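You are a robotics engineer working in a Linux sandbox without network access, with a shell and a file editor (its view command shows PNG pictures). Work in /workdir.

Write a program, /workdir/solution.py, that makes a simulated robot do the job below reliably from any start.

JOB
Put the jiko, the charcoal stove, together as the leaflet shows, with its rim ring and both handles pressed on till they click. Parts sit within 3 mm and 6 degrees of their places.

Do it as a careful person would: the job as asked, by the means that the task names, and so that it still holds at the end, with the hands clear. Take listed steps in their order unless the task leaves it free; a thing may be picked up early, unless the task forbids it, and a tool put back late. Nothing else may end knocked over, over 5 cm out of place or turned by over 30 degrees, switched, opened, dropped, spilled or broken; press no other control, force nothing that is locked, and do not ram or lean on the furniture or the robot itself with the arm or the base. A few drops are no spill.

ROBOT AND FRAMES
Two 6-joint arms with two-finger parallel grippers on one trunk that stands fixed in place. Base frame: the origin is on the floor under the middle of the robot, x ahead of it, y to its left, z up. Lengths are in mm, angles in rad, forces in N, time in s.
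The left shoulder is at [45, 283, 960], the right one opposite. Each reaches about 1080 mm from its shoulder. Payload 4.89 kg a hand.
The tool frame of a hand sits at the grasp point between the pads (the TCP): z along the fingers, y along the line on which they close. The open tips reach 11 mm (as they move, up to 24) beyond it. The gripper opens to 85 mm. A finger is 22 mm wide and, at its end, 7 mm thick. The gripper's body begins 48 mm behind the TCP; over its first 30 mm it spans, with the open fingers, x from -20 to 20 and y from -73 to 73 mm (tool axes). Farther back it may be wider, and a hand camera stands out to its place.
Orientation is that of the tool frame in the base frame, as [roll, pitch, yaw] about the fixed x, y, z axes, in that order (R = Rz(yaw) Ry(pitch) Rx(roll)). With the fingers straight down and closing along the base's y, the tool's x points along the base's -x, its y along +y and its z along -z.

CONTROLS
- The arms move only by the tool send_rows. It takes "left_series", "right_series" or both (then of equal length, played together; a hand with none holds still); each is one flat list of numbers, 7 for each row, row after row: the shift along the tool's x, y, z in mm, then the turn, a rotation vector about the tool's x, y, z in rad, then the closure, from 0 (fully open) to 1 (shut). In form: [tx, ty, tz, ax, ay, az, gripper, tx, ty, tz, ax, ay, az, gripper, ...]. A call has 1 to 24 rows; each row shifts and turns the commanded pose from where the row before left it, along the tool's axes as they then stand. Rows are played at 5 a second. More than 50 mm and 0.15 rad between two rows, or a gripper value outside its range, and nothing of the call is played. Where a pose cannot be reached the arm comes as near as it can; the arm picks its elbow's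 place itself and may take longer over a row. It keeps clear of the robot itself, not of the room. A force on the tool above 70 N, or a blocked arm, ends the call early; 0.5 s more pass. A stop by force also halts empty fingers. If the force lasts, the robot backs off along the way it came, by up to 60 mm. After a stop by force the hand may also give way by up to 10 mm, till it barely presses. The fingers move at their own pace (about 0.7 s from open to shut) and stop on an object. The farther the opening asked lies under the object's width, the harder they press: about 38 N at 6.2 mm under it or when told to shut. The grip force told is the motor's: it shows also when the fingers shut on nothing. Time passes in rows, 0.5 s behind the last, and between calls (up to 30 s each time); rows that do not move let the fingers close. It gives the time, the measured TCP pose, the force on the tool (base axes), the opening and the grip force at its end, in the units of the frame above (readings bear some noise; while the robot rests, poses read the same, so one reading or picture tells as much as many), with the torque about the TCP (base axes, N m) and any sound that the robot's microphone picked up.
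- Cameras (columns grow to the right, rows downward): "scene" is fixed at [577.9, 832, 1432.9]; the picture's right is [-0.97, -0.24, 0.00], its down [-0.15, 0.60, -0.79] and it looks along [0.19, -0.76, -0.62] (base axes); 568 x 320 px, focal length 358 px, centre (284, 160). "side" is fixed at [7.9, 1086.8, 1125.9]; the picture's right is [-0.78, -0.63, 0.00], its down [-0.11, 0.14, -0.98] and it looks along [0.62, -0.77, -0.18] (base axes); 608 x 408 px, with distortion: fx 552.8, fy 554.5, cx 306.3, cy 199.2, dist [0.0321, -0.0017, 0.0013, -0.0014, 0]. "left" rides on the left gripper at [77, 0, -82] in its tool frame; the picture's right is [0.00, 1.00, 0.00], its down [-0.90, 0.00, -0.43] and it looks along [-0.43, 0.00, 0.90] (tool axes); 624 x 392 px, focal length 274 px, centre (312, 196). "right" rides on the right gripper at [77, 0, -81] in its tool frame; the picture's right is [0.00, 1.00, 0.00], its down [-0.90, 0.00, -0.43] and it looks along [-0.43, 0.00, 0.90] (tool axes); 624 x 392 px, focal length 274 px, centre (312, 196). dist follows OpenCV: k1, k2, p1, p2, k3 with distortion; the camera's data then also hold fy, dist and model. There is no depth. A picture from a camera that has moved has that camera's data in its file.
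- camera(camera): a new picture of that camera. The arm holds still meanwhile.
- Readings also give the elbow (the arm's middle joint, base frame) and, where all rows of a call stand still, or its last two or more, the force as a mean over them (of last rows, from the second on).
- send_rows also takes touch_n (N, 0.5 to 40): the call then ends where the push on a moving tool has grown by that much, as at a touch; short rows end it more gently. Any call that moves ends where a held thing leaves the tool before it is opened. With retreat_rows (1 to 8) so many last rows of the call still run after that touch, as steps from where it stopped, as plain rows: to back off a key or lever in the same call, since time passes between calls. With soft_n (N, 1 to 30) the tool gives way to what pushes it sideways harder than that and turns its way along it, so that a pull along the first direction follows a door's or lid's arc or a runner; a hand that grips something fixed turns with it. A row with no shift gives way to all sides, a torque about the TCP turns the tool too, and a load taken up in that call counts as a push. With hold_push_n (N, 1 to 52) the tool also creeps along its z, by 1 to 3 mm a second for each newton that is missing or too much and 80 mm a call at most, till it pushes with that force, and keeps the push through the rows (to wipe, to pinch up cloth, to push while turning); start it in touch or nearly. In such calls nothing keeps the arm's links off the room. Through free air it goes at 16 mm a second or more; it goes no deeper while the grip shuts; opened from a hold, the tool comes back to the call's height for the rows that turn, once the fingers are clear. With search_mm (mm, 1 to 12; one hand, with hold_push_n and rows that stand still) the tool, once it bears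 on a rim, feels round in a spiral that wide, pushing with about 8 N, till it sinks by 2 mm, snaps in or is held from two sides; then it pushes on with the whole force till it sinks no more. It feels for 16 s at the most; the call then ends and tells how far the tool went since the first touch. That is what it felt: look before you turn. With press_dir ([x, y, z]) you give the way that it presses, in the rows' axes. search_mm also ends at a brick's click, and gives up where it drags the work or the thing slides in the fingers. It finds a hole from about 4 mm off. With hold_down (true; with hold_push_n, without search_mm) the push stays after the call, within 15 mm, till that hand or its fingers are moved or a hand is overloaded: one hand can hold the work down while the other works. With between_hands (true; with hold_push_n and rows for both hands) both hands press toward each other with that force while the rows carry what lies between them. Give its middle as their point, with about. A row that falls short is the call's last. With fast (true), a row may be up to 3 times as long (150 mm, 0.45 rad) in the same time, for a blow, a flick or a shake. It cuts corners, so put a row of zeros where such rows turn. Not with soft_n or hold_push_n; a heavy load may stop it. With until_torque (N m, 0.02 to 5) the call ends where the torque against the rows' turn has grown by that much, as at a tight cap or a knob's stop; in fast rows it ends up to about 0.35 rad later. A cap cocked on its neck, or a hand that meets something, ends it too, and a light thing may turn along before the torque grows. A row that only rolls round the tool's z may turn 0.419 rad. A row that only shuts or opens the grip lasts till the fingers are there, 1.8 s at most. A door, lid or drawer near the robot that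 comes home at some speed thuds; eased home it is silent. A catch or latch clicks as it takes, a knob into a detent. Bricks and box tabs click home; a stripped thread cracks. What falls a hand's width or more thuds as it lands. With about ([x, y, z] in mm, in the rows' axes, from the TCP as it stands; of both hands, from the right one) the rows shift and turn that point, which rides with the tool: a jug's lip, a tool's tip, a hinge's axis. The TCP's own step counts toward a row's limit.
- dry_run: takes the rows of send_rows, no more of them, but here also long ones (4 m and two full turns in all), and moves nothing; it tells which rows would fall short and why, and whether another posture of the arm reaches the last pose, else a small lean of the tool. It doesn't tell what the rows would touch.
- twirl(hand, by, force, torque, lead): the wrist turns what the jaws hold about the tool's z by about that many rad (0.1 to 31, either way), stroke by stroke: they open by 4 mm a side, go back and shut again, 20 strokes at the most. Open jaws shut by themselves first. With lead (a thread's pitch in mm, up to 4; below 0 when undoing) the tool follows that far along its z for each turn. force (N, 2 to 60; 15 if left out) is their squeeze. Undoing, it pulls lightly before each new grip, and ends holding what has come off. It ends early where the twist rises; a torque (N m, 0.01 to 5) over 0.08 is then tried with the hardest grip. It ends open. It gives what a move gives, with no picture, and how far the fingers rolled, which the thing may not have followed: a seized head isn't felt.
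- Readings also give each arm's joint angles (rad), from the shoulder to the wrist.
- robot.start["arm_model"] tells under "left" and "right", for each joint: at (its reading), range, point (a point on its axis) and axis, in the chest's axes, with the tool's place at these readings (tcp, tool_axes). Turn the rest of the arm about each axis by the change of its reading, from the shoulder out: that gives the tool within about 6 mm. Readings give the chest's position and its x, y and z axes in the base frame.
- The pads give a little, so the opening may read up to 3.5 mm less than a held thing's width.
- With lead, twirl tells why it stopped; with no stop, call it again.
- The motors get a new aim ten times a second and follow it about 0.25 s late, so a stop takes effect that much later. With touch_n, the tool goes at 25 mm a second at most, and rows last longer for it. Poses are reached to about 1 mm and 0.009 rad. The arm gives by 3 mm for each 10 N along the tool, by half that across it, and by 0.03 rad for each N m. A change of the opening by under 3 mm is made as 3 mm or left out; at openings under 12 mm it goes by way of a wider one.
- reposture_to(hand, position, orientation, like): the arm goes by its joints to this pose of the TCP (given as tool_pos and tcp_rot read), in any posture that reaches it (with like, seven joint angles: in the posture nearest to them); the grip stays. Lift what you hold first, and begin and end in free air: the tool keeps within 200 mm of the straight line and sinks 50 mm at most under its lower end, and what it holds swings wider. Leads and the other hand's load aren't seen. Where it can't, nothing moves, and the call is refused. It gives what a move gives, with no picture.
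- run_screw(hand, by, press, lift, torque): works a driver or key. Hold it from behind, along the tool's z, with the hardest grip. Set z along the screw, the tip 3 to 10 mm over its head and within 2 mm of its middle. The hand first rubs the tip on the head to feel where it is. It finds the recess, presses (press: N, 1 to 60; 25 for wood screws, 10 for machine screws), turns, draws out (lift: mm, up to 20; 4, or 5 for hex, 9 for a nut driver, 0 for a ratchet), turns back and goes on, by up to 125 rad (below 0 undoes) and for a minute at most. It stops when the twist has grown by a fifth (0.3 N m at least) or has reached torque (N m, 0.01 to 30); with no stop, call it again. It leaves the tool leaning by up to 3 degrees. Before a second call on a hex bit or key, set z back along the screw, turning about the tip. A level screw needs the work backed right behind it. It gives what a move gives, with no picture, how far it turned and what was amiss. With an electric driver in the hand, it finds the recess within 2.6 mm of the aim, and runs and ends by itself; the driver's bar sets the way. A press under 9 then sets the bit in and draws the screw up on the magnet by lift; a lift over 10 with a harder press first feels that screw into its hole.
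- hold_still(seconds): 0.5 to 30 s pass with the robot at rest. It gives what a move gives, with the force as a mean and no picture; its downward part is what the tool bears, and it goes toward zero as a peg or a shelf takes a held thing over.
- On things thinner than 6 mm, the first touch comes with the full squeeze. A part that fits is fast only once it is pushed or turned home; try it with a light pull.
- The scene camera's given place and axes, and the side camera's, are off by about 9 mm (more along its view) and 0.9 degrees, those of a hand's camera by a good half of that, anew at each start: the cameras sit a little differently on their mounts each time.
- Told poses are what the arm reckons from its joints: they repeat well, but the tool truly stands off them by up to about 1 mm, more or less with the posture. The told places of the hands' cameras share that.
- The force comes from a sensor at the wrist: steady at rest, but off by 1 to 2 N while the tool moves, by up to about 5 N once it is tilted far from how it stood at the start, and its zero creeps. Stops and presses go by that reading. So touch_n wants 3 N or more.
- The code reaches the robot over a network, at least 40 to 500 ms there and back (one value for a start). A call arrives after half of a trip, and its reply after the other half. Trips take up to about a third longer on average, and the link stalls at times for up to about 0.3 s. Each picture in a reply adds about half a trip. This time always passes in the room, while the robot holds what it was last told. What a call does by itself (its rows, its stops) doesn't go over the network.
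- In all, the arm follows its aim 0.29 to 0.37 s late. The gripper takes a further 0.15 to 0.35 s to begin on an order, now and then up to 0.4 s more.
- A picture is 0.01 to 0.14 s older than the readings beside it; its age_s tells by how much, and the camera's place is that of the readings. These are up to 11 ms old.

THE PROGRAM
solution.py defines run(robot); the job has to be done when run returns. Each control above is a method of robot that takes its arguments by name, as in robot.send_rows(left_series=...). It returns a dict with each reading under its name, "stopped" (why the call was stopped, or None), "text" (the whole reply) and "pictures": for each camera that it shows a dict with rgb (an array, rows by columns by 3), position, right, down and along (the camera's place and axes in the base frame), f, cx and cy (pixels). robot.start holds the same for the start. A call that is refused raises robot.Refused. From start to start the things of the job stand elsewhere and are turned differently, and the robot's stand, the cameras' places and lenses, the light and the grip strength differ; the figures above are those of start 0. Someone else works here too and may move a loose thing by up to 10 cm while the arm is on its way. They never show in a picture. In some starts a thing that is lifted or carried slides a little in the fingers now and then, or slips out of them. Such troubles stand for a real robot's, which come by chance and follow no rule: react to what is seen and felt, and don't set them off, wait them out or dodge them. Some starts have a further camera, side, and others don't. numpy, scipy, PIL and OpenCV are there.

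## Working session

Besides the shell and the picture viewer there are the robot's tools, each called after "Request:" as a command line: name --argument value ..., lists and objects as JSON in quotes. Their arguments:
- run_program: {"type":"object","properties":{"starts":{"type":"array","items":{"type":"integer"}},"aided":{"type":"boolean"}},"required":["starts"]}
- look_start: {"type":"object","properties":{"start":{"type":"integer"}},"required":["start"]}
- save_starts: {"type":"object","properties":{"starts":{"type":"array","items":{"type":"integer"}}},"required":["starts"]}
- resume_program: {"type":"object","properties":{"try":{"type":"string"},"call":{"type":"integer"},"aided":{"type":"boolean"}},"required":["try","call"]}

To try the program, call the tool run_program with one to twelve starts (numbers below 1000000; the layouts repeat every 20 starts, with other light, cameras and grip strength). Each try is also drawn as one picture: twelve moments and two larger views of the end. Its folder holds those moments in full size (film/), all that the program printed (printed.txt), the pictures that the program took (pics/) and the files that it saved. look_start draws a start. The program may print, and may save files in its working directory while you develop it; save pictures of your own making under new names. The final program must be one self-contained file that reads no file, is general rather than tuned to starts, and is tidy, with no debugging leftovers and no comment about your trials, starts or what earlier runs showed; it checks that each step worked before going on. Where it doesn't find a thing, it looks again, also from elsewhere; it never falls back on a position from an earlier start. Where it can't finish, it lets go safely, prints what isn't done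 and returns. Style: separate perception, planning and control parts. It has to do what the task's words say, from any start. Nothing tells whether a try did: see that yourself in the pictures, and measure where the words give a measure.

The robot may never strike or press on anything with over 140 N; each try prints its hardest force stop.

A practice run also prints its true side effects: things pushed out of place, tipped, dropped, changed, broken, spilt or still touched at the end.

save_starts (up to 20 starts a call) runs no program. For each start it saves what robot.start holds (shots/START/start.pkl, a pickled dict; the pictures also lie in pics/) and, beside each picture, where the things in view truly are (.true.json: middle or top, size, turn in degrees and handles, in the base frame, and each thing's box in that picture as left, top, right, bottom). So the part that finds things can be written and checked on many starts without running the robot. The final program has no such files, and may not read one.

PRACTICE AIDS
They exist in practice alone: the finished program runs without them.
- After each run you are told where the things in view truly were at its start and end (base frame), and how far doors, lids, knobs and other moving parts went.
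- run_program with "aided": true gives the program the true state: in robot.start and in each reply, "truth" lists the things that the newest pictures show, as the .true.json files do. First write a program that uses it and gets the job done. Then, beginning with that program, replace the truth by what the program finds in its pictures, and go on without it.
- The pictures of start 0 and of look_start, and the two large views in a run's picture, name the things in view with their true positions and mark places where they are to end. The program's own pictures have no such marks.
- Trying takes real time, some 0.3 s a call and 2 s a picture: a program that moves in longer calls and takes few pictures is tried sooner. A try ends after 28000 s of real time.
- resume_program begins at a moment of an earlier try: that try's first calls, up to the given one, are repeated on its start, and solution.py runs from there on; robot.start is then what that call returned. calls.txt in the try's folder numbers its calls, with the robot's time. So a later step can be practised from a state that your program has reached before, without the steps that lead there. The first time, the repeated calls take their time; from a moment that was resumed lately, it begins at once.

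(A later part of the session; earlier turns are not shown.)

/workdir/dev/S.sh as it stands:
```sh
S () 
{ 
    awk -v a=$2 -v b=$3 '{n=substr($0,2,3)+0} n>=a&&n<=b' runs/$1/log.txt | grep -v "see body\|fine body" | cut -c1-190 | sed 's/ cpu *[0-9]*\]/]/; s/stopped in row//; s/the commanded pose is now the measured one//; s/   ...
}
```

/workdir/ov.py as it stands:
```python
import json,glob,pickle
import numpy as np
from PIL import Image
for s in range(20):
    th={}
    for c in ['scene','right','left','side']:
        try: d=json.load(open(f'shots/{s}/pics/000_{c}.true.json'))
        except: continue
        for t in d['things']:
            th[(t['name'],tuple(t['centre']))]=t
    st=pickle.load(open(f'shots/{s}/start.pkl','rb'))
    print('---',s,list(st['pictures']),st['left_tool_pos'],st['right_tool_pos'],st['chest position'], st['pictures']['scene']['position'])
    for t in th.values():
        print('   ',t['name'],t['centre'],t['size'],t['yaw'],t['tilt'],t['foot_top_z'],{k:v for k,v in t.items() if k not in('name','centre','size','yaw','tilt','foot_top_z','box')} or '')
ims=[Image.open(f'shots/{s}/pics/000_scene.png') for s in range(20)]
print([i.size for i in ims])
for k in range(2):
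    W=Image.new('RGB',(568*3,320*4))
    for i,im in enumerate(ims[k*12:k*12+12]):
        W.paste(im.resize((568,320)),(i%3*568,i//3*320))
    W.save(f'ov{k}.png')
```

```bash
cd /workdir && ls runs | tail -15; ls runs/015_start204 | head -30; cat dev/ov.py dev/rp.py dev/x3.py dev/gf.py
```

```text
012_start13
012_start5
013_start13
014_start1
014_start13
015_start200
015_start202
015_start203
015_start204
015_start205
015_start206
015_start207
015_start208
015_start209
015_start213
calls.txt
film
film.png
log.pkl
log.txt
pics
printed.txt
solution.py
state_100.pkl
state_116.pkl
state_141.pkl
state_155.pkl
state_175.pkl
state_190.pkl
state_230.pkl
state_245.pkl
state_26.pkl
state_269.pkl
state_283.pkl
state_303.pkl
state_318.pkl
state_324.pkl
state_329.pkl
state_343.pkl
state_361.pkl
state_375.pkl
state_401.pkl
state_415.pkl
state_430.pkl
state_46.pkl
# usage: ov.py run call[:name] ... : raw + overlay of the logged perception call's pictures
exec(open('/workdir/dev/rp.py').read())
r=Run(sys.argv[1]); ims=[]; lab=[]; S=int(os.environ.get('S',1))
for c in sys.argv[2:]:
    call,_,name=c.partition(':'); es=[e for e in r.log if e['call']==int(call) and name in('',e['name'])]; e=es[-1]
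    w,a,ps=r.load(e); w2=r.load(r.after(e))[0]; t=a[0][0] if isinstance(a[0],list) else a[0]
    for p in ps:
        crop=(t.middle,(624,392)) if S>1 and isinstance(t,Thing) else None
        if os.environ.get('RAW','1')=='1': ims.append(overlay(p,[],S,crop,.7).copy()); lab.append(f'{call} {p.arm.side}')
        if os.environ.get('OV','1')=='1': ims.append(overlay(p,w2.things,S,crop,.7).copy()); lab.append(f"{call} {e['name']}")
sheet(ims,int(os.environ.get('C',2)),labels=lab)
# offline replay of logged perception calls
import sys,time,pickle,glob,json,os
exec(compile(''.join(open(f).read() for f in sorted(glob.glob('/workdir/src/*.py'))),'sol','exec'))
_w=open('/workdir/dev/wrap.py').read(); exec(_w[:_w.index('class Spy')])
_l=open('/workdir/dev/lib.py').read(); exec('from PIL import Image,ImageDraw\n'+_l[_l.index('def overlay'):_l.index('def calibrated')])
class Run:
    def __init__(s,name):
        s.dir=f'/workdir/runs/{name}'; d=pickle.load(open(s.dir+'/log.pkl','rb')); s.pics,s.log=d['pics'],d['log']
        fs=[f for f in sorted(glob.glob(s.dir+'/pics/*.png'),key=lambda f:int(os.path.basename(f).split('_')[0])) if not os.path.basename(f).startswith('000') and ('left' in f or 'right' in f)]
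        s.files=fs[len(fs)-s.pics[-1]['n']:] if len(fs)>=s.pics[-1]['n'] else fs
    def picture(s,i,w):
        d=s.pics[i]; keep=[(a.pose,a.width) for a in w.arms]
        for a,(p,wd) in zip(w.arms,d['arms']): a.pose,a.width=p,wd
        p=Picture(dict(d['cam'],rgb=np.array(Image.open(s.files[d['n']-1]).convert('RGB'))),w.arms[d['side']=='right'],w.arms); p.id=i; p.truth=d['truth']
        for a,(q,wd) in zip(w.arms,keep): a.pose,a.width=q,wd
        return p
    def load(s,e):
        w=World([Arm('left'),Arm('right')]); restore(w,copy.deepcopy(e['state'])); ps=[]
        def dec(x):
            if isinstance(x,tuple): 
                if x[0]=='pic': ps.append(s.picture(x[1],w)); return ps[-1]
                return w.things[x[1]] if x[0]=='thing' else ALLK[x[1]]
            return [dec(y) for y in x] if isinstance(x,list) else x
        a=dec(e['args']); D.truth=list({(t['name'],tuple(t['centre'])):t for p in ps for t in p.truth}.values())
        return w,a,ps
    def at(s,call,name=None,k=0): return [e for e in s.log if e['call']==call and name in(None,e['name'])][k]
    def after(s,e): return s.log[min([i for i,x in enumerate(s.log) if x is e][0]+1,len(s.log)-1)]
def truth_thing(kind,i=0):
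    t=[t for t in D.truth if t['name']==NAMES[kind]][i]
    return Thing(kind,shift(*t['centre'])@turn(Z,t['yaw'])@shift(*-np.array(MID.get(kind,kind.shape.middle))))
def raw(p,c,size,S=2,gamma=.75): return overlay(p,[],S,(c,size),gamma)
exec(open('/workdir/dev/rp.py').read())
def parts(thing,pictures,others):
    shape = thing.kind.shape
    points, normals, which = shape.skin(shape.radius / 14)
    tints = tint_numbers(shape)[which]
    points, normals = apply(thing.pose, points), normals @ thing.pose[:3, :3].T
    blockers = [(shape, thing.pose)] + [(o.kind.shape, o.pose) for o in others if o is not thing]
    out=[]
    for picture in pictures:
        outline = Outline(picture, thing, others)
        if len(outline.points) <= 3: continue
        offset, trust = outline.match(2.5)[:2]
        met = (np.abs(offset) < 1) & (trust > 0.1)
        eye = picture.camera[:3, 3]; pixels, seen = picture.project(points); facing = (unit(eye - points) * normals).sum(axis=1)
        seen &= (facing > 0.1) & (tints >= 0); seen[seen] = unblocked(blockers + picture.robot, eye, points[seen], 1.0)
        if seen.any(): out.append((picture,f'{met[~outline.is_crease].mean():.2f}({(~outline.is_crease).sum()})/{picture.chance(np.maximum(tints, 0), pixels)[seen].mean():.2f}'))
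    return out
if __name__=='__main__':
  ims=[]
  for n in (202,200,206):
    r=Run(f'015_start{n}'); e=[e for e in r.log if e['name']=='look_for'][0]; w,a,ps=r.load(e)
    s=Search(ps,w.things,w.table,w.top)
    b=[t for t in w.things if t.kind is BOARDS[1]][0]
    for i,(k,p) in enumerate(b.kind.stands):
        sup,sh,t=s.judge(REST,b.pose@p,spread(3,3))
        o=parts(t,ps,w.things); print(n,f'{sup:.0f}/{sh:.2f}',terr(t),[x[1] for x in o])
        if i==1:
            for p,_ in o[:6]: ims+= [overlay(p,[t],4,(t.middle,(200,200)),.7).copy()]
            for p,_ in o[:6]:
                u,v=np.array(p.project(t.middle[None])[0])[:,0].astype(int); u=np.clip(u,25,599); v=np.clip(v,25,367)
                PAL=np.array([(0,120,160),(230,220,60),(255,130,0),(220,0,0),(0,200,0),(255,255,255),(70,0,120)])
                ims.append(cv2.resize((np.einsum('khw,kc->hwc',p.tints/255,PAL)).astype(np.uint8)[v-25:v+25,u-25:u+25],None,fx=4,fy=4,interpolation=0))
  sheet(ims,6)
# geometry fit: shape parameters against logged pictures
exec(open('/workdir/dev/rp.py').read())
def cases(kind,runs,names=('locate','refine'),limit=40):
    out=[]
    for run in runs:
        r=Run(run)
        for e in r.log:
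            if e['name'] not in names: continue
            ts=[e['args'][0]] if e['name']!='refine' else e['args'][0]
            ks=[t[1] for t in ts if ALLK[e['state']['things'][t[1]][0]] is kind]
            if ks: out.append((r,e,ks[0]))
    step=max(1,len(out)/limit); res=[]
    for i in np.arange(0,len(out),step):
        r,e,k=out[int(i)]; w,a,ps=r.load(e); th=w.things[k]; getattr(w,e['name'])(*a)
        if likeness(th,ps,w.things)[0]>.55 and (kind is not PAN or th.pose[2,2]>0): res.append((w,th,ps)); print(r.dir[-12:],e['call'],e['name'],terr(th))
    return res
def geofit(kind,make,P,C,its=4,sd=1.0,reach=2):
    names=list(P); x=np.array([P[n] for n in names],float); x0=x.copy()
    for it in range(its):
        kind.shape=make(**dict(zip(names,x))); alts=[make(**dict(zip(names,x+.05*e))) for e in np.eye(len(x))]
        H=np.eye(len(x))/sd**2; g=-(x-x0)/sd**2; tot=[]
        for w,th,ps in C:
            others=w.besides(th); fit({th:spread(2,2)},ps,others,(2.5,2,1.5),dict.fromkeys(ps,spread(.7,.1)))
            A=[];B=[];W=[];R=[]
            for j,p in enumerate(ps):
                o=Outline(p,th,others)
                if len(o.points)<4: continue
                off,tr,bt,bc=o.match(reach); eye=apply(inv(th.pose),p.camera[:3,3]); sp=int(np.clip(np.linalg.norm(eye-kind.shape.middle)*4/p.focal,2,7))
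                base=kind.shape.edges(eye,sp)[0]; from scipy.spatial import cKDTree
                idx=cKDTree(base).query(o.points)[1]; J=[]
                for s in alts:
                    q=s.edges(eye,sp)[0]; d=(q[idx] if len(q)==len(base) else o.points)-o.points; d[np.linalg.norm(d,axis=1)>.3]=0
                    J.append((bt[:,:3]*d).sum(1)/.05)
                cam=np.zeros((len(off),6*len(ps))); cam[:,6*j:6*j+6]=bc
                A.append(np.array(J).T); B.append(np.hstack([bt,cam])); R.append(off); W.append(tr/(1+(off/1.)**2)**2*np.where(o.is_crease,.5,1))
            A,B,W,R=map(np.concatenate,(A,B,W,R)); prior=np.r_[[1/9]*3+[300]*3,([2]*3+[3e5]*3)*len(ps)]
            M=np.linalg.inv(B.T@(B*W[:,None])+np.diag(prior)); AW=A.T*W; K=AW@B@M
            H+=AW@A-K@(B.T*W)@A; g+=AW@R-K@((B.T*W)@R); tot.append(likeness(th,ps,others))
        x=x+np.linalg.solve(H,g); print(it,np.mean(tot,0).round(3).tolist(),' '.join(f'{n}={v:.1f}' for n,v in zip(names,x)))
    print('sd',' '.join(f'{n}={v:.2f}' for n,v in zip(names,np.sqrt(np.diag(np.linalg.inv(H))))))
```

```bash
cd /workdir && ls runs/*204*/; f=$(ls -d runs/*204*); grep -n "fill\|SETBACK" $f/printed.txt | cut -c1-150
```

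```text
calls.txt
film
film.png
log.pkl
log.txt
pics
printed.txt
solution.py
state_100.pkl
state_116.pkl
state_141.pkl
state_155.pkl
state_175.pkl
state_190.pkl
state_230.pkl
state_245.pkl
state_26.pkl
state_269.pkl
state_283.pkl
state_303.pkl
state_318.pkl
state_324.pkl
state_329.pkl
state_343.pkl
state_361.pkl
state_375.pkl
state_401.pkl
state_415.pkl
state_430.pkl
state_46.pkl
state_60.pkl
state_87.pkl
22:[ 46    96s cpu  18]   fill ======== ash pan 0
53:[ 87   179s cpu  21]   fill ======== clay liner 1
84:[141   282s cpu  26]   fill ======== grate 2
109:[175   341s cpu  29]   fill ======== rim ring 3
145:[230   464s cpu  35]   fill ======== pot rest 4
170:[269   538s cpu  38]   fill ======== pot rest 5
195:[303   602s cpu  41]   fill ======== pot rest 6
208:[324   644s cpu  43]   SETBACK the pot rest has shifted
210:[324   644s cpu  43]   fill ======== pot rest 6
215:[329   661s cpu  45]   SETBACK the pot rest can't be seated as it is held
217:[329   661s cpu  45]   fill ======== pot rest 6
245:[361   730s cpu  48]   fill ======== handle 7
273:[401   802s cpu  52]   fill ======== handle 8
```

```bash
cd /workdir && . dev/S.sh; S 015_start204 230 365; S 015_start204 425 500
```

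```text
[230 464s] see rim ring 272/0.86 moved 1.2mm 0.7d err [0.3 0.4 2.2] yaw 0 tilt 0/0
[230 464s] fine rim ring moved 0.6mm 0.1d err [0.7 0.7 2.1] yaw 0 tilt 0/0 SEAT 0.7mm 0.2d
[230 464s] fill ======== pot rest 4
[234 473s] see pot rest 98/0.74 moved 1.8mm 3.7d err [-1.9 1.2 -0.1] yaw 0 tilt 5/3
[234 473s] close_in pot rest w8 pt[-1. 0. 56.] l [654.8 191.5 817.4] lean 33 slack 0.60
[238 482s] see pot rest 68/0.90 moved 1.6mm 0.6d err [-1.8 -0.4 -0.2] yaw 0 tilt 5/3
[238 482s] fine pot rest moved 1.0mm 0.4d err [-1.7 0.3 0.2] yaw 0 tilt 5/3 
[243 491s] widths [8.2] [array([-1.1, 0.9, -0.8])]
[245 494s] see pot rest 23/0.83 moved 1.2mm 1.0d err [ 0.9 -1.8 0.6] yaw -0 tilt 5/5
[245 494s] insert l [900.7 0.7 899.1] lean 29 slack 0.56
[245 494s] aim 
[252 513s] see pot rest 56/0.91 moved 1.2mm 0.3d err [1. 0.5 0.2] yaw -1 tilt 0/1
[252 513s] fine pot rest moved 0.5mm 0.1d err [1.5 0.4 0.2] yaw -1 tilt 0/1 
[259 522s] see pot rest 81/0.93 moved 1.3mm 0.5d err [0.6 0.7 0.2] yaw -0 tilt 1/1
[259 522s] fine pot rest moved 0.9mm 0.7d err [0.7 0. 0.8] yaw -0 tilt 1/1 
[263 528s] aimed [902.3 0.9 922.9] remaining 24.3
[264 531s] 12 (left hand): TOUCH | heard None l [902.3 0.7 899.2] F[-2. -1.1 1.5] w7.9
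[264 531s] let_go l [902.3 0.7 899.2] F[-2. -1.1 1.5] w7.9 remaining 0.6
[267 538s] check 
[269 538s] see pot rest 70/0.94 moved 0.4mm 0.3d err [-1. -0. 0.4] yaw -0 tilt 0/0
[269 538s] fine pot rest moved 1.8mm 0.1d err [-0. 1.4 0.9] yaw -0 tilt 0/0 SEAT 1.5mm 0.2d
[269 538s] fill ======== pot rest 5
[273 546s] see pot rest 105/0.93 moved 0.7mm 1.5d err [1.1 0.2 0. ] yaw -0 tilt 3/3
[273 546s] close_in pot rest w8 pt[-1. 0. 56.] l [658.7 271.3 820.2] lean 3 slack 0.69
[275 550s] see pot rest 32/0.87 moved 2.0mm 1.3d err [ 0.3 1.7 -1. ] yaw -0 tilt 2/3
[275 550s] fine pot rest moved 1.4mm 0.6d err [ 0.4 1.2 -0.6] yaw -0 tilt 3/3 
[281 561s] widths [7.9] [array([-0.7, -0.2, -0. ])]
[283 564s] see pot rest 29/0.89 moved 0.5mm 0.6d err [ 0.9 2.4 -1. ] yaw -0 tilt 3/3
[283 564s] insert l [743.7 96.5 900.4] lean 1 slack 0.91
[283 564s] aim 
[288 578s] see pot rest 63/0.88 moved 1.2mm 0.4d err [ 1. -0.7 -0.4] yaw -0 tilt 1/1
[288 578s] fine pot rest moved 0.5mm 0.6d err [ 1. -0.5 0. ] yaw -0 tilt 1/1 
[294 587s] see pot rest 81/0.77 moved 0.9mm 0.5d err [ 0.3 -0.4 -0.4] yaw 0 tilt 0/0
[294 587s] fine pot rest moved 1.1mm 0.2d err [ 0.2 -0.1 0.6] yaw 0 tilt 0/0 
[297 591s] aimed [745.2 96.1 921.8] remaining 23.8
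[298 594s] 12 (left hand): TOUCH | heard None l [745.4 96.5 899.1] F[-0.8 1. 0.7] w7.9
[298 594s] let_go l [745.4 96.5 899.1] F[-0.8 1. 0.7] w7.9 remaining 1.0
[301 602s] check 
[303 602s] see pot rest 55/0.76 moved 0.3mm 0.7d err [ 0.3 -0.7 0.2] yaw 0 tilt 0/0
[303 602s] fine pot rest moved 1.6mm 0.5d err [ 1.7 -0.4 1. ] yaw -0 tilt 0/0 SEAT 1.1mm 0.4d
[303 602s] fill ======== pot rest 6
[307 610s] see pot rest 93/0.75 moved 2.6mm 3.8d err [-2. 0.4 -0. ] yaw -0 tilt 5/3
[307 610s] close_in pot rest w8 pt[-1. 0. 56.] l [665.5 357.9 819.9] lean 5 slack 0.75
[310 618s] see pot rest 63/0.88 moved 1.2mm 2.5d err [-0.8 0.5 -0.1] yaw 0 tilt 4/3
[310 618s] fine pot rest moved 1.5mm 2.5d err [-0.6 0.8 -0.4] yaw 0 tilt 3/3 
[316 629s] widths [7.9] [array([-0.6, -0.3, 0.8])]
[318 632s] see pot rest 20/0.65 20/0.68 moved 16.7mm 7.9d err [ 0.9 18.5 -4.4] yaw -1 tilt 5/3
[318 632s] insert l [ 738.4 -103.1 907.2] lean 8 slack 0.42
[318 632s] aim 
[324 644s] see pot rest 9/0.53 22/0.58 moved 19.3mm 11.2d err [ 3.9 -1.2 1.9] yaw -7 tilt 9/8
[324 644s] fine pot rest moved 0.9mm 2.9d err [ 3.5 -0.5 1.8] yaw -4 tilt 8/8 
[324 644s] SETBACK the pot rest has shifted
[324 644s] recover 
[324 644s] fill ======== pot rest 6
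[324 644s] hand_over 
[324 644s] set_down 
[326 654s] 12 (left hand): TOUCH | heard None l [723.5 132.6 809.6] F[-0.1 0.3 0.8] w7.9
[326 654s] let_go l [723.5 132.6 809.6] F[-0.1 0.3 0.8] w7.9 remaining -87.1
[329 661s] SETBACK the pot rest can't be seated as it is held
[329 661s] recover 
[329 661s] fill ======== pot rest 6
[333 669s] see pot rest 114/0.84 moved 18.9mm 29.5d err [-0.7 -0.5 -0.7] yaw 1 tilt 36/36
[333 669s] close_in pot rest w8 pt[-1. 0. 56.] l [718.4 152.5 798.5] lean 36 slack 0.54
[335 673s] see pot rest 67/0.96 moved 1.8mm 1.0d err [-0.1 -0. -2.4] yaw 0 tilt 36/36
[335 673s] fine pot rest moved 2.0mm 1.0d err [ 0. 0.2 -2.5] yaw 0 tilt 37/36 
[341 684s] widths [7.9] [array([-0.1, -0. , 0.2])]
[343 686s] see pot rest 31/0.93 moved 1.4mm 0.7d err [ 0.6 1.6 -3.2] yaw 0 tilt 36/36
[343 686s] insert l [742.8 -93.8 900.6] lean 1 slack 0.41
[343 686s] aim 
[347 698s] see pot rest 42/0.61 38/0.64 moved 1.6mm 0.7d err [ 2.5 4.9 -0.9] yaw -0 tilt 1/1
[347 698s] fine pot rest moved 2.6mm 0.3d err [3.8 6.5 0.8] yaw -0 tilt 1/1 
[353 709s] see pot rest 40/0.71 17/0.63 moved 1.0mm 0.2d err [ 3.2 5.5 -0.2] yaw -0 tilt 0/1
[353 709s] fine pot rest moved 1.2mm 0.3d err [3.8 5.7 0.8] yaw -0 tilt 1/1 
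[354 711s] aimed [741.5 -97.3 922. ] remaining 24.4
[355 712s] 5 (left hand): TOUCH | heard None l [741.6 -97.6 917.9] F[0.1 0. 1.8] w7.9
[355 712s] push 8.0 remaining 20.3
[356 723s] 2 (left hand): it sank and bears again, or is held from two sides; | heard None l [ 737.3 -101.2 898.2]
[356 723s] pushed: remaining 0.6 [ 737.3 -101.2 898.2] [-0.6 -0.1 1.4]
[356 723s] let_go l [ 737.3 -101.2 898.2] F[-0.6 -0.1 1.4] w7.9 remaining 0.6
[359 730s] check 
[361 730s] see pot rest 49/0.86 moved 2.4mm 1.5d err [ 5.7 8.6 -1.9] yaw -0 tilt 1/0
[361 730s] fine pot rest moved 1.2mm 0.6d err [ 5.6 9.5 -1.1] yaw -0 tilt 2/0 SEAT 1.9mm 1.9d
[361 730s] fill ======== handle 7
[365 738s] see handle 127/0.96 moved 0.8mm 1.4d err [ 0.6 -0.2 0.2] yaw 0 tilt 3/3
[365 738s] close_in handle w20 pt[0. 0. 0.] r [ 659.6 -369.9 818. ] lean 3 slack 0.71
[427 853s] widths [19.5] [array([-0. , 0.1, 0.4])]
[427 853s] let_go r [ 690.7 -263.9 896.8] F[-0.6 -0.7 0. ] w79.9 remaining 34.5
[430 860s] insert l [798.5 138.1 880.9] lean 30 slack 0.63
[430 860s] aim 
[435 872s] see handle 71/0.87 moved 0.9mm 0.5d err [ 1.2 -0.2 -0. ] yaw 180 tilt 0/0
[435 872s] fine handle moved 0.9mm 0.4d err [1.2 0.3 0.8] yaw 180 tilt 1/0 
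[443 882s] see handle 91/0.82 moved 1.0mm 0.9d err [ 0.8 0.1 -0.1] yaw 179 tilt 1/0
[443 882s] fine handle moved 0.5mm 0.3d err [0.6 0.2 0.3] yaw 179 tilt 1/0 
[447 888s] aimed [798.5 137.9 906. ] remaining 26.1
[448 891s] 13 (left hand): TOUCH | heard None l [797.9 137.9 880.5] F[-0.5 -0.5 3.3] w19.5
[448 891s] press 
[452 896s] None | heard snap l [798.9 137.8 879.2] F[-2.9 -1.7 19.8] w19.5
[453 897s] clicked True
[454 898s] let_go l [799. 137.7 879.3] F[-1.3 0.2 -1.1] w19.5 remaining -0.6
[457 905s] check 
[459 905s] see handle 84/0.87 moved 1.5mm 1.4d err [ 0.9 0.9 -0.1] yaw -179 tilt 1/0
[459 905s] fine handle moved 1.0mm 0.4d err [0.6 0.6 0.8] yaw -179 tilt 1/0 SEAT 0.6mm 1.2d
[459 905s] review 
[467 924s] see ash pan 15/0.68 25/0.74 moved 2.1mm 0.9d err [-1.7 1.5 -0. ] yaw -0 tilt 1/0
[467 924s] fine ash pan moved 0.3mm 0.1d err [-2. 1.6 -0.1] yaw -0 tilt 1/0 SEAT 2.0mm 0.6d
[467 924s] see pot rest 77/0.85 moved 1.5mm 0.7d err [ 1.7 1.8 -0.5] yaw -0 tilt 0/0
[467 924s] fine pot rest moved 1.4mm 0.9d err [0.8 1.4 0.5] yaw 1 tilt 1/0 SEAT 0.2mm 1.4d
[467 924s] see pot rest 122/0.83 moved 1.4mm 0.8d err [ 1.3 0.2 -0.2] yaw -0 tilt 1/0
[467 924s] fine pot rest moved 0.9mm 0.2d err [0.6 0.5 0.4] yaw -0 tilt 1/0 SEAT 0.5mm 0.7d
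[467 924s] see pot rest 34/0.66 10/0.50 moved 2.9mm 2.5d err [5.8 9.3 1.7] yaw -1 tilt 1/0
[467 924s] fine pot rest moved 1.3mm 0.8d err [5.4 9.5 0.4] yaw -1 tilt 2/0 SEAT 0.9mm 1.9d
[470 938s] END rss 184
```

```bash
cd /workdir && S=3 C=4 python dev/ov.py 015_start204 353:refine 361:refine && grep -n "see body\|fine body" runs/015_start204/log.txt | awk '{print}' | sed -n '30,50p' | cut -c1-150
```

```text
154:[252   513s cpu  37]     see body       161/0.90 moved 1.2mm 0.1d err [ 0.1 -0.7  1.6] yaw -0 tilt 0/0
157:[252   513s cpu  37]     fine body      moved 1.7mm 0.1d err [ 1.8 -0.4  1.6] yaw -0 tilt 0/0 
158:[259   522s cpu  38]     see body       296/0.90 moved 1.9mm 0.1d err [-0.  -0.9  1.6] yaw -0 tilt 0/0
161:[259   522s cpu  38]     fine body      moved 0.6mm 0.0d err [ 0.5 -0.6  1.6] yaw -0 tilt 0/0 
166:[269   538s cpu  38]     see body       138/0.88 moved 0.9mm 0.1d err [-0.4 -0.9  1.6] yaw -0 tilt 0/0
169:[269   538s cpu  38]     fine body      moved 0.8mm 0.0d err [ 0.  -0.2  1.6] yaw -0 tilt 0/0 
179:[288   578s cpu  40]     see body       192/0.92 moved 0.8mm 0.1d err [-0.4  0.5  1.6] yaw -0 tilt 0/0
182:[288   578s cpu  40]     fine body      moved 1.2mm 0.0d err [0.8 0.1 1.6] yaw -0 tilt 0/0 
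183:[294   587s cpu  41]     see body       259/0.91 moved 1.2mm 0.0d err [-0.4  0.5  1.6] yaw -0 tilt 0/0
186:[294   587s cpu  41]     fine body      moved 1.2mm 0.0d err [0.8 0.7 1.6] yaw -0 tilt 0/0 
191:[303   602s cpu  41]     see body       146/0.89 moved 0.9mm 0.0d err [0.  0.3 1.6] yaw -0 tilt 0/0
194:[303   602s cpu  41]     fine body      moved 0.8mm 0.0d err [0.8 0.3 1.6] yaw -0 tilt 0/0 
204:[324   644s cpu  43]     see body       199/0.83 moved 1.2mm 0.0d err [-0.3  0.7  1.6] yaw -0 tilt 0/0
207:[324   644s cpu  43]     fine body      moved 1.1mm 0.0d err [0.8 0.9 1.6] yaw -0 tilt 0/0 
226:[347   698s cpu  47]     see body       163/0.80 moved 1.2mm 0.1d err [-0.4  0.5  1.6] yaw -0 tilt 0/0
229:[347   698s cpu  47]     fine body      moved 1.1mm 0.0d err [0.7 0.6 1.6] yaw -0 tilt 0/0 
230:[353   709s cpu  48]     see body       282/0.84 moved 1.3mm 0.0d err [-0.4 -0.1  1.6] yaw -0 tilt 0/0
233:[353   709s cpu  48]     fine body      moved 1.2mm 0.0d err [0.6 0.5 1.6] yaw -0 tilt 0/0 
241:[361   730s cpu  48]     see body       200/0.88 moved 0.9mm 0.1d err [ 0.2 -0.2  1.6] yaw -0 tilt 0/0
244:[361   730s cpu  48]     fine body      moved 1.1mm 0.0d err [0.7 0.7 1.6] yaw -0 tilt 0/0 
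254:[380   769s cpu  50]     see body       113/0.80 moved 0.9mm 0.2d err [-0.2  0.6  1.6] yaw -0 tilt 0/0
```

View /workdir/m.png

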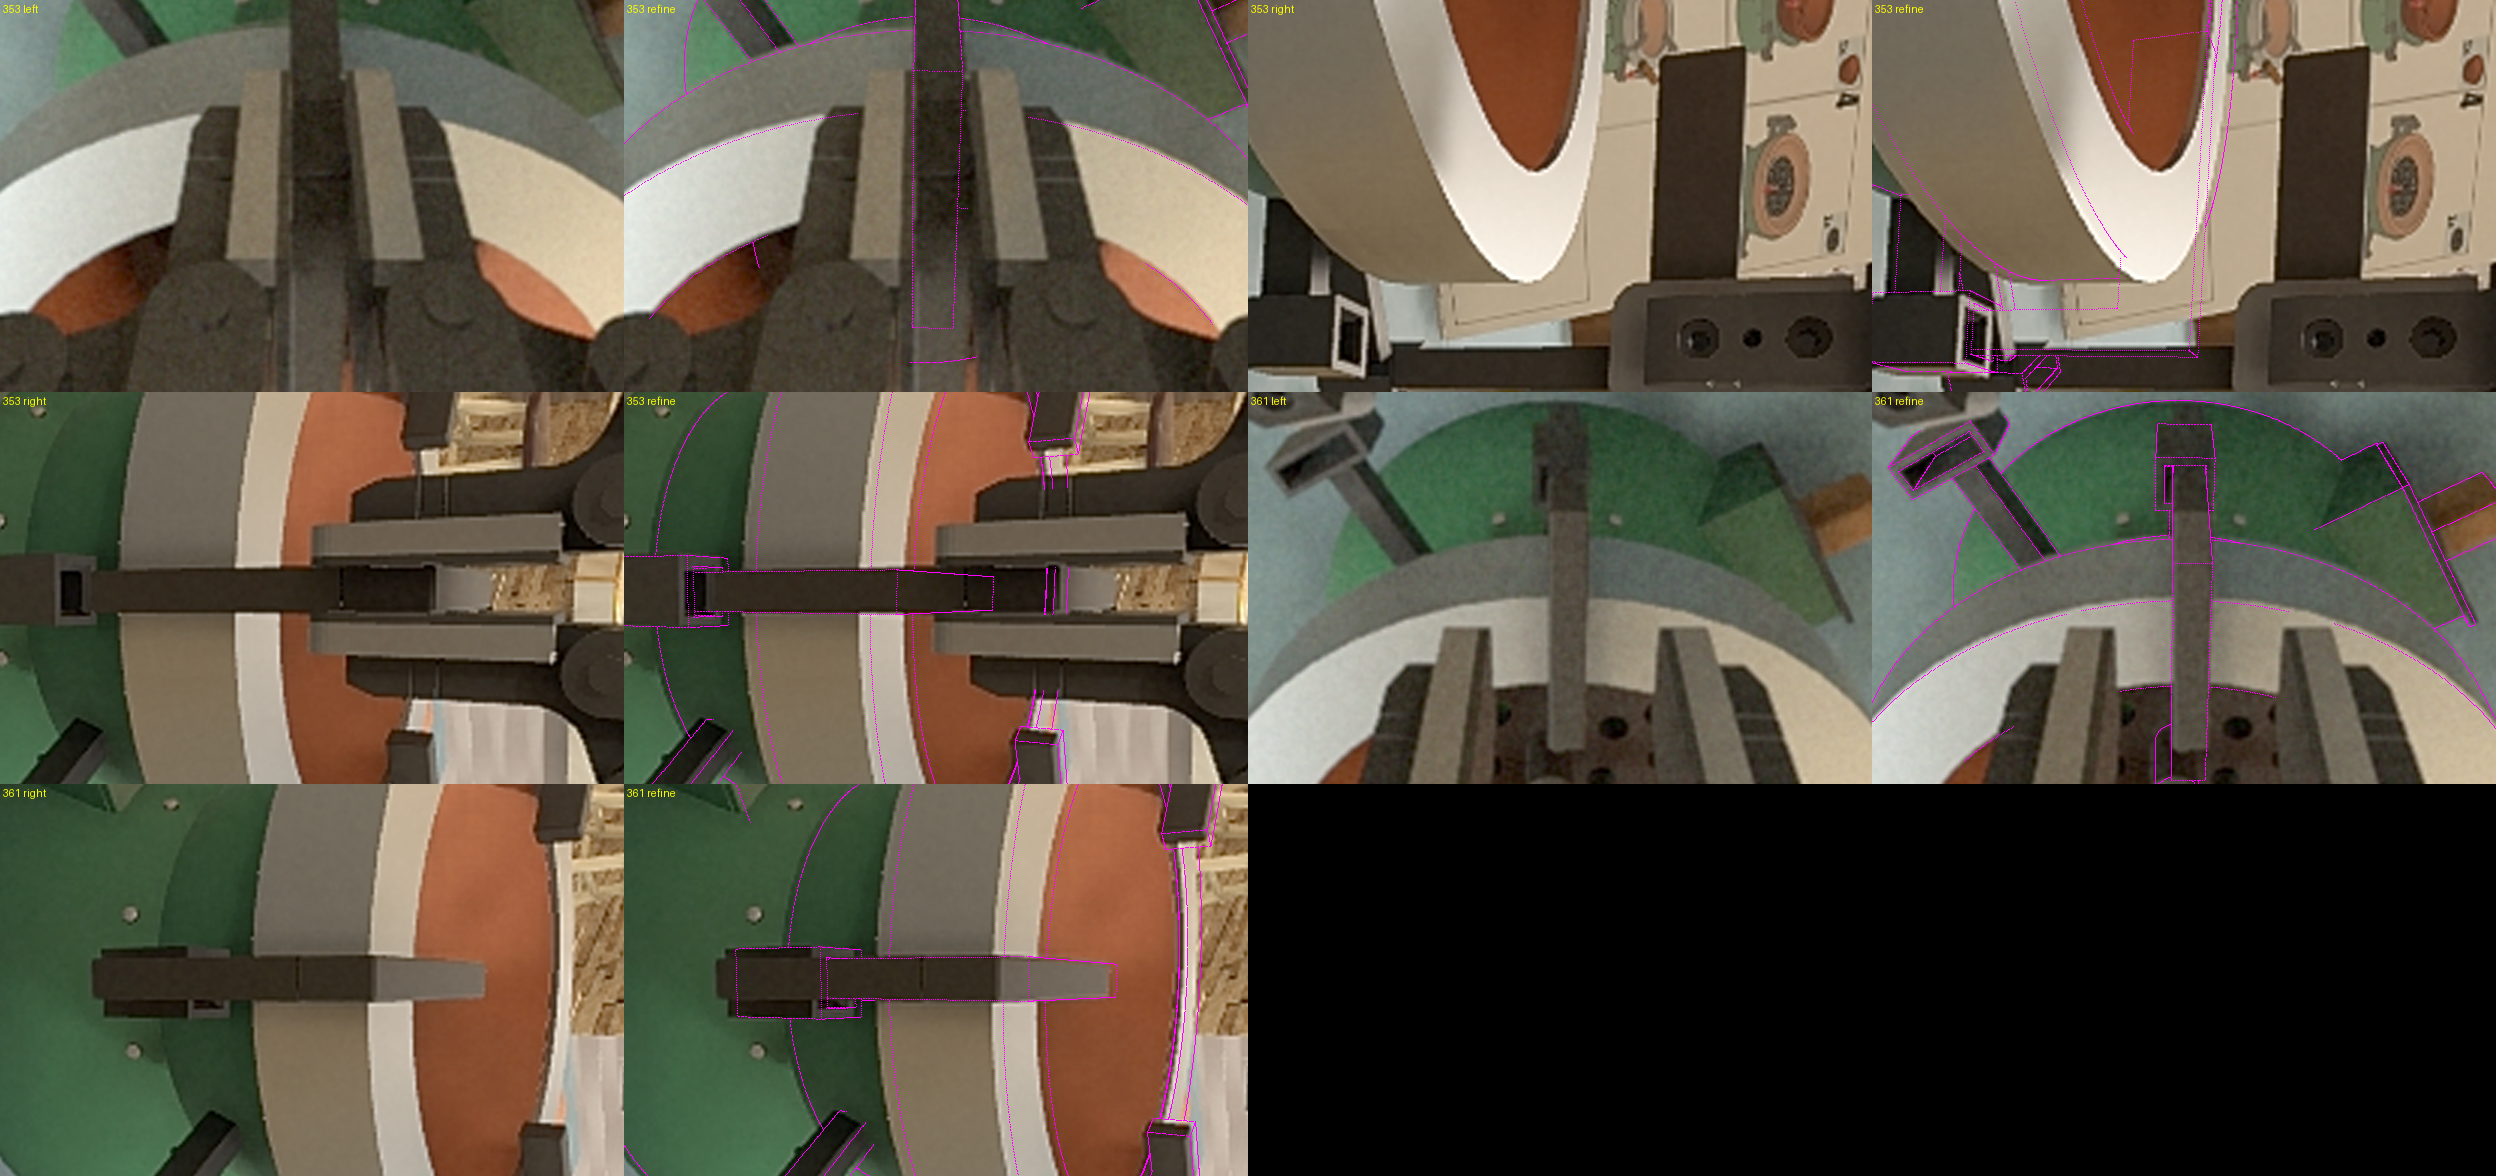

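```bash
cd /workdir && for r in 200 202 203 205 206 207 208 209 213; do echo "== $r"; grep "SETBACK" runs/015_start$r/log.txt | sed 's/ cpu *[0-9]*\]/]/; s/  */ /g; s/SETBACK//' | tr '\n' ';' | cut -c1-1500; echo; done
```

```text
== 200

== 202
[203 409s]  the grate is not in its place;[307 619s]  a finger met something on its way to the pot rest;[319 645s]  a finger met something on its way to the pot rest;[331 670s]  a finger met something on its way to the pot rest;[343 696s]  a finger met something on its way to the pot rest;[355 722s]  a finger met something on its way to the pot rest;[364 744s]  a finger met something on its way to the pot rest;[376 770s]  a finger met something on its way to the pot rest;[388 795s]  a finger met something on its way to the pot rest;[397 818s]  a finger met something on its way to the pot rest;[408 842s]  a finger met something on its way to the pot rest;

== 203
[326 769s]  the pot rest did not go in;[332 788s]  the pot rest can't be seated as it is held;[360 861s]  no grip reaches the pot rest;[364 871s]  no grip reaches the pot rest;[368 878s]  no grip reaches the pot rest;[372 885s]  no grip reaches the pot rest;[376 892s]  no grip reaches the pot rest;[380 899s]  no grip reaches the pot rest;[384 906s]  no grip reaches the pot rest;[388 912s]  no grip reaches the pot rest;

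== 205
[275 561s]  the body has been moved;[317 648s]  the pot rest left the left hand;[408 824s]  the handle left the right hand;

== 206
[191 397s]  the grate is not in its place;[368 754s]  the pot rest can't be seated as it is held;[378 778s]  the pot rest has been moved;[397 819s]  the pot rest can't be seated as it is held;[411 849s]  the pot rest left the left hand;[419 869s]  the pot rest has been moved;[439 916s]  the pot rest has shifted;[444 932s]  the pot rest can't be seated as it is held;[472 991s]  no grip reaches the pot rest;[476 998s]  no grip reaches the pot rest;

== 207
[ 75 148s]  the ash pan has shifted in the hand;[240 471s]  the pot rest can't be seated as it is held;[259 508s]  the pot rest can't be seated as it is held;[346 676s]  the pot rest is not in its place;[407 812s]  the pot rest was not where it was last seen;

== 208
[ 31 73s]  the body has been moved;[ 72 164s]  a finger met something on its way to the ash pan;[303 672s]  the pot rest has shifted;

== 209
[133 286s]  the grate left the left hand;[186 399s]  a finger met something on its way to the rim ring;

== 213
[ 66 136s]  the body has been moved;
```

```bash
cd /workdir && . dev/S.sh; S 015_start202 170 225; echo; S 015_start206 165 215
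```

```text
[171 350s] widths [15.7] [array([ 0.5, 0.1, -0.4])]
[173 353s] see grate 71/0.93 moved 0.5mm 0.6d err [-1. -0.7 -1.5] yaw 0 tilt 0/0
[173 353s] insert r [846.3 -38.8 845.5] lean 1 slack 0.37
[173 353s] aim 
[178 367s] see grate 81/0.79 moved 1.3mm 0.3d err [ 0. -1.1 -0.4] yaw 0 tilt 1/1
[178 367s] fine grate moved 0.8mm 0.1d err [-0.4 -0.5 -0.8] yaw 0 tilt 1/1 
[183 372s] see grate 78/0.84 moved 1.2mm 1.0d err [ 0.2 -1.3 -1.5] yaw 0 tilt 1/0
[183 372s] fine grate moved 1.1mm 0.2d err [-0.8 -1.2 -1.6] yaw 0 tilt 1/0 
[184 374s] aimed [846.5 -37.2 874.5] remaining 29.1
[185 377s] let_go r [847.1 -37.1 845.5] F[-0.6 0.3 0.8] w15.7 remaining 0.1
[188 384s] check 
[190 384s] see grate 86/0.89 moved 1.5mm 0.7d err [ 0.9 -2. -2.5] yaw 0 tilt 1/0
[190 384s] fine grate moved 2.0mm 0.2d err [ 2.5 -3.1 -2.3] yaw 0 tilt 1/0 SEAT 2.5mm 0.8d
[190 384s] find_body 
[203 409s] see grate 111/0.77 moved 2.8mm 1.0d err [ 1.5 -0.2 -3.8] yaw 0 tilt 1/0
[203 409s] fine grate moved 3.3mm 3.2d err [ 3.3 0.5 -1.1] yaw 0 tilt 4/0 SEAT 4.2mm 3.9d
[203 409s] SETBACK the grate is not in its place
[203 409s] recover 
[203 409s] fill ======== grate 2
[207 415s] see grate 149/0.89 moved 4.9mm 4.1d err [-0.7 1.2 -3.8] yaw 0 tilt 1/0
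[207 415s] close_in grate w14 pt[ 0. 0. 19.] r [846.2 -35.6 843.7] lean 1 slack 0.34
[210 426s] see grate 72/0.84 moved 2.7mm 1.1d err [ 1.4 -0.2 -3.1] yaw 0 tilt 1/0
[210 426s] fine grate moved 2.8mm 0.3d err [ 1.6 -0.4 -3.5] yaw 0 tilt 0/0 
[215 434s] widths [15.9] [array([ 0.7, -0.2, -0.5])]
[217 437s] see grate 49/0.86 moved 1.4mm 0.6d err [ 1.3 -0.3 -1.8] yaw 0 tilt 0/0
[217 437s] insert r [846.1 -38.3 844.4] lean 1 slack 0.36
[217 437s] aim 
[221 442s] see grate 94/0.83 moved 1.1mm 0.4d err [ 1.2 -0.3 -0.8] yaw 0 tilt 0/0
[221 442s] fine grate moved 1.1mm 0.4d err [ 0.3 0.2 -0.6] yaw 0 tilt 0/0 

[167 351s] see grate 92/0.86 moved 0.7mm 0.7d err [ 0.1 -0.6 -0.9] yaw 0 tilt 1/0
[167 351s] fine grate moved 0.6mm 0.3d err [-0.4 -1. -0.9] yaw 0 tilt 1/0 
[171 357s] aimed [847.7 37. 873.8] remaining 28.1
[172 361s] let_go l [847.3 37.1 845.6] F[-0.9 0.4 0.1] w16.0 remaining -0.1
[175 368s] check 
[177 368s] see grate 114/0.89 moved 1.9mm 0.7d err [ 0.7 -1.1 -2.1] yaw 0 tilt 1/0
[177 368s] fine grate moved 1.8mm 1.4d err [ 0.7 -2.9 -2.2] yaw 0 tilt 2/0 SEAT 2.9mm 2.0d
[177 368s] find_body 
[191 397s] see grate 109/0.86 moved 1.4mm 0.8d err [-0.1 -2.8 -2.6] yaw 0 tilt 3/0
[191 397s] fine grate moved 2.3mm 2.0d err [-1. -2.6 -0.5] yaw 0 tilt 4/0 SEAT 2.9mm 3.8d
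[191 397s] SETBACK the grate is not in its place
[191 397s] recover 
[191 397s] fill ======== grate 2
[195 402s] see grate 100/0.81 moved 2.7mm 2.1d err [-0.9 -1.7 -3. ] yaw 0 tilt 2/0
[195 402s] close_in grate w14 pt[ 0. 0. 19.] l [845.6 35.8 844.4] lean 2 slack 0.36
[198 410s] see grate 68/0.82 moved 2.4mm 3.0d err [ 1. -0.4 -2.6] yaw 0 tilt 1/0
[198 410s] fine grate moved 2.3mm 2.0d err [ 1. -0.4 -3. ] yaw 0 tilt 0/0 
[202 419s] widths [15.6] [array([ 0.2, -0.1, -0.5])]
[204 422s] see grate 39/0.74 moved 1.2mm 2.0d err [-0.8 -0.4 -2.2] yaw 0 tilt 2/0
[204 422s] insert l [847.3 38.9 846.2] lean 2 slack 0.40
[204 422s] aim 
[209 434s] see grate 97/0.83 moved 4.8mm 1.7d err [ 0.2 -0.5 -0.4] yaw 0 tilt 2/2
[209 434s] fine grate moved 0.5mm 0.6d err [ 0.4 -0.7 -0.8] yaw 0 tilt 2/2 
```

```bash
cd /workdir && . dev/S.sh; S 015_start206 352 530
```

```text
[354 724s] see pot rest 64/0.70 66/0.71 moved 3.5mm 179.5d err [-0.6 -1.9 -2.1] yaw -0 tilt 3/3
[354 724s] close_in pot rest w8 pt[-1. 0. 56.] l [695.7 413. 817.3] lean 18 slack 0.81
[356 729s] see pot rest 71/0.91 moved 2.2mm 1.3d err [-0.8 -3.5 -3.6] yaw -0 tilt 4/3
[356 729s] fine pot rest moved 1.2mm 0.3d err [-1. -2.8 -2.9] yaw -0 tilt 3/3 
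[361 738s] widths [8.0] [array([-1. , 0.2, 0.1])]
[363 741s] see pot rest 25/0.88 moved 2.9mm 3.5d err [-0.4 -5.6 -4.4] yaw -0 tilt 7/3
[363 741s] hand_over 
[363 741s] set_down 
[365 746s] 9 (left hand): TOUCH | heard None l [725.6 411.2 817. ] F[0.8 1.2 1. ] w8.0
[365 746s] let_go l [725.6 411.2 817. ] F[0.8 1.2 1. ] w8.0 remaining -80.8
[368 754s] SETBACK the pot rest can't be seated as it is held
[368 754s] recover 
[368 754s] fill ======== pot rest 6
[372 763s] see pot rest 38/0.58 moved 26.5mm 36.5d err [-1. -0.5 -1.3] yaw 2 tilt 43/43
[376 772s] see pot rest 72/0.70 moved 0.9mm 1.0d err [-1.8 -0.5 -1.7] yaw 2 tilt 43/43
[376 772s] close_in pot rest w8 pt[-1. 0. 56.] l [725.4 455.6 797.7] lean 58 slack 0.28
[378 778s] see pot rest 18/0.72 34/0.85 moved 11.6mm 6.0d err [ -1.2 -10.1 -8.2] yaw 0 tilt 37/43
[378 778s] SETBACK the pot rest has been moved
[378 778s] recover 
[378 778s] fill ======== pot rest 6
[382 788s] see pot rest 68/0.66 34/0.76 moved 12.1mm 6.2d err [-1.7 -0.1 -1.5] yaw 1 tilt 44/43
[382 788s] close_in pot rest w8 pt[-1. 0. 56.] l [725.5 456.2 797.9] lean 59 slack 0.27
[384 794s] see pot rest 17/0.71 -inf/0.00 moved 2.6mm 0.8d err [-1.3 -2.6 -0.9] yaw 1 tilt 44/43
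[384 794s] fine pot rest moved 1.3mm 0.3d err [-0.9 -0.7 -0.6] yaw 1 tilt 43/43 
[390 805s] widths [8.0] [array([-0.4, -0. , -0.4])]
[392 808s] see pot rest 5/0.59 0/0.54 moved 3.8mm 1.8d err [-0.2 -3.7 -0.6] yaw 1 tilt 45/43
[392 808s] hand_over 
[392 808s] set_down 
[394 812s] 7 (left hand): TOUCH | heard None l [726.9 455.4 799.2] F[1.1 1.1 0.5] w8.0
[394 812s] let_go l [726.9 455.4 799.2] F[1.1 1.1 0.5] w8.0 remaining -75.4
[397 819s] SETBACK the pot rest can't be seated as it is held
[397 819s] recover 
[397 819s] fill ======== pot rest 6
[401 829s] see pot rest 72/0.70 moved 4.4mm 1.6d err [-1.8 -0.5 -1.7] yaw 2 tilt 44/43
[401 829s] close_in pot rest w8 pt[-1. 0. 56.] l [725.1 455.7 797.6] lean 59 slack 0.28
[403 834s] see pot rest 18/0.68 8/0.55 moved 2.4mm 1.1d err [-0.9 -2.6 -0.9] yaw 2 tilt 44/43
[403 834s] fine pot rest moved 2.4mm 0.6d err [-0.7 -0.8 -3.8] yaw 1 tilt 43/43 
[408 844s] widths [8.0] [array([ 0.5, -0.1, -0.1])]
[410 847s] see pot rest 15/0.68 -10/0.37 moved 3.0mm 2.0d err [-0.9 2.6 -3.1] yaw 2 tilt 42/43
[410 847s] insert l [796.2 -56.2 896.7] lean 17 slack 0.26
[410 847s] aim 
[411 849s] 5 (left hand): the held thing left the tool; | heard None l [726.2 455.6 954.6] F[ 1.3 1.3 -0.2] w0.0
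[411 849s] SETBACK the pot rest left the left hand
[411 849s] recover 
[412 852s] fill ======== pot rest 6
[416 861s] see pot rest 51/0.68 7/0.55 moved 12.6mm 2.0d err [-2.1 -0.7 -1.8] yaw 2 tilt 43/43
[416 861s] close_in pot rest w8 pt[-1. 0. 56.] l [724.2 445.9 797.7] lean 58 slack 0.28
[419 869s] see pot rest 12/0.63 36/0.87 moved 15.3mm 10.8d err [ -1.8 -15.5 -5.5] yaw -0 tilt 32/43
[419 869s] SETBACK the pot rest has been moved
[419 869s] recover 
[419 869s] fill ======== pot rest 6
[423 879s] see pot rest 28/0.61 8/0.60 moved 15.4mm 11.5d err [-0.6 -0.7 -1.6] yaw 1 tilt 43/43
[423 879s] close_in pot rest w8 pt[-1. 0. 56.] l [723.1 446.5 797.7] lean 58 slack 0.31
[425 885s] see pot rest 18/0.73 moved 3.2mm 1.1d err [-0.2 -3.9 -1.5] yaw 1 tilt 43/43
[425 885s] fine pot rest moved 4.1mm 1.0d err [-0. -0.5 -5.6] yaw 1 tilt 44/43 
[431 896s] widths [8.0] [array([ 0.2, 0.1, -0. ])]
[433 899s] see pot rest 17/0.73 moved 4.0mm 2.1d err [-0.2 3.7 -5.9] yaw 2 tilt 42/43
[433 899s] insert l [795.5 -57.1 896. ] lean 16 slack 0.26
[433 899s] aim 
[439 916s] see pot rest 38/0.70 51/0.68 moved 11.8mm 5.0d err [ 0.1 -1. -10. ] yaw -0 tilt 5/3
[439 916s] fine pot rest moved 0.6mm 1.8d err [ 0. -0.6 -9.5] yaw -0 tilt 6/3 
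[439 916s] SETBACK the pot rest has shifted
[439 916s] recover 
[439 916s] fill ======== pot rest 6
[439 916s] hand_over 
[439 916s] set_down 
[441 924s] 12 (left hand): TOUCH | heard None l [737.8 -56.8 816.8] F[ 0. 1.4 -0.2] w8.0
[441 924s] let_go l [737.8 -56.8 816.8] F[ 0. 1.4 -0.2] w8.0 remaining -90.5
[444 932s] SETBACK the pot rest can't be seated as it is held
[444 932s] recover 
[444 932s] fill ======== pot rest 6
[448 941s] see pot rest -46/0.13 156/0.91 moved 38.8mm 91.3d err [-0.3 -0.2 -1.1] yaw -0 tilt 90/90
[452 949s] see pot rest 185/0.97 moved 0.7mm 0.1d err [-0.1 0.1 -1.6] yaw -0 tilt 90/90
[452 949s] stand_body ========
[452 949s] close_in body w27 pt[-128.2 0. 83. ] l [844.8 166.7 840.2] lean 0 slack 0.66 | w27 pt[128.2 0. 83. ] r [850.9 -89.6 840.2] lean 0 slack 0.47
[465 977s] widths [26.9, 26.9] [array([ 0.3, -0. , -0.4]), array([-0.3, -0.2, -0.4])]
[467 983s] let_go l [845.5 206.4 841. ] F[ -0.6 2.6 -14.8] w26.9 r [848.8 -50.1 840.9] F[ -0.5 -2.9 -14.1] w26.9
[472 991s] SETBACK no grip reaches the pot rest
[472 991s] recover 
[472 991s] fill ======== pot rest 6
[476 998s] see pot rest 195/0.96 moved 1.6mm 0.8d err [-0.2 -1. -0.5] yaw -1 tilt 91/90
[476 998s] stand_body ========
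[476 998s] SETBACK no grip reaches the pot rest
[476 998s] recover 
[476 998s] fill ======== pot rest 6
[480 1004s] see pot rest 164/0.94 moved 0.5mm 0.5d err [-0. -1.1 -0. ] yaw -0 tilt 91/90
[480 1004s] close_in pot rest w8 pt[ 0. 0. 32.] l [701.7 -64.3 766.1] lean 1 slack 0.72
[485 1017s] see pot rest 84/0.94 moved 2.5mm 0.1d err [-0.2 -1.6 -2.4] yaw -1 tilt 91/90
[485 1017s] fine pot rest moved 1.7mm 0.1d err [-0.5 -1.4 -1.7] yaw -0 tilt 91/90 
[490 1027s] widths [8.0] [array([0. , 0. , 0.1])]
[492 1030s] see pot rest 50/0.87 moved 0.6mm 0.5d err [ 0.4 -0.4 -1.8] yaw 0 tilt 91/90
[492 1030s] hand_over 
[495 1040s] close_in pot rest w8 pt[-7. 0. 59.] r [ 764. -282.4 913.5] lean 25 slack 0.49
[498 1048s] see pot rest 50/0.96 moved 1.9mm 1.2d err [-1.5 0.5 -1.5] yaw 0 tilt 28/28
[498 1048s] fine pot rest moved 1.6mm 1.2d err [-1.2 0.6 -1. ] yaw 0 tilt 28/28 
[504 1059s] widths [8.0] [array([ 0.2, -0.1, 0.2])]
[504 1059s] let_go l [ 757.1 -243.1 884.2] F[ 1.7 0. -0.7] w8.0 remaining 18.9
[507 1066s] insert r [793.6 -17. 904.3] lean 15 slack 0.82
[507 1066s] aim 
[516 1092s] see pot rest 70/0.84 moved 2.0mm 0.7d err [ 1. 1.1 -0.9] yaw -0 tilt 1/1
[516 1092s] fine pot rest moved 2.1mm 0.3d err [-0.6 -0. -0.3] yaw -0 tilt 0/1 
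[523 1104s] see pot rest 72/0.78 moved 1.1mm 0.4d err [ 0.2 -0.2 -0.4] yaw -1 tilt 1/1
[523 1104s] fine pot rest moved 2.3mm 0.7d err [-0.9 -0.4 -0.4] yaw -0 tilt 1/1 
[527 1109s] aimed [794.4 -15.9 925.6] remaining 24.0
[528 1111s] 5 (right hand): TOUCH | heard None r [794.7 -16.1 919.5] F[ 1.2 -0.6 -0.1] w8.0
[528 1111s] push 8.0 remaining 17.9
[529 1117s] 2 (right hand): it sank and bears again, or is held from two sides; | heard None r [792.5 -17.9 902.7] F
[529 1117s] pushed: remaining 1.1 [792.5 -17.9 902.7] [ 1.5 -0.9 1. ]
[529 1117s] let_go r [792.5 -17.9 902.7] F[ 1.5 -0.9 1. ] w8.0 remaining 1.1
```

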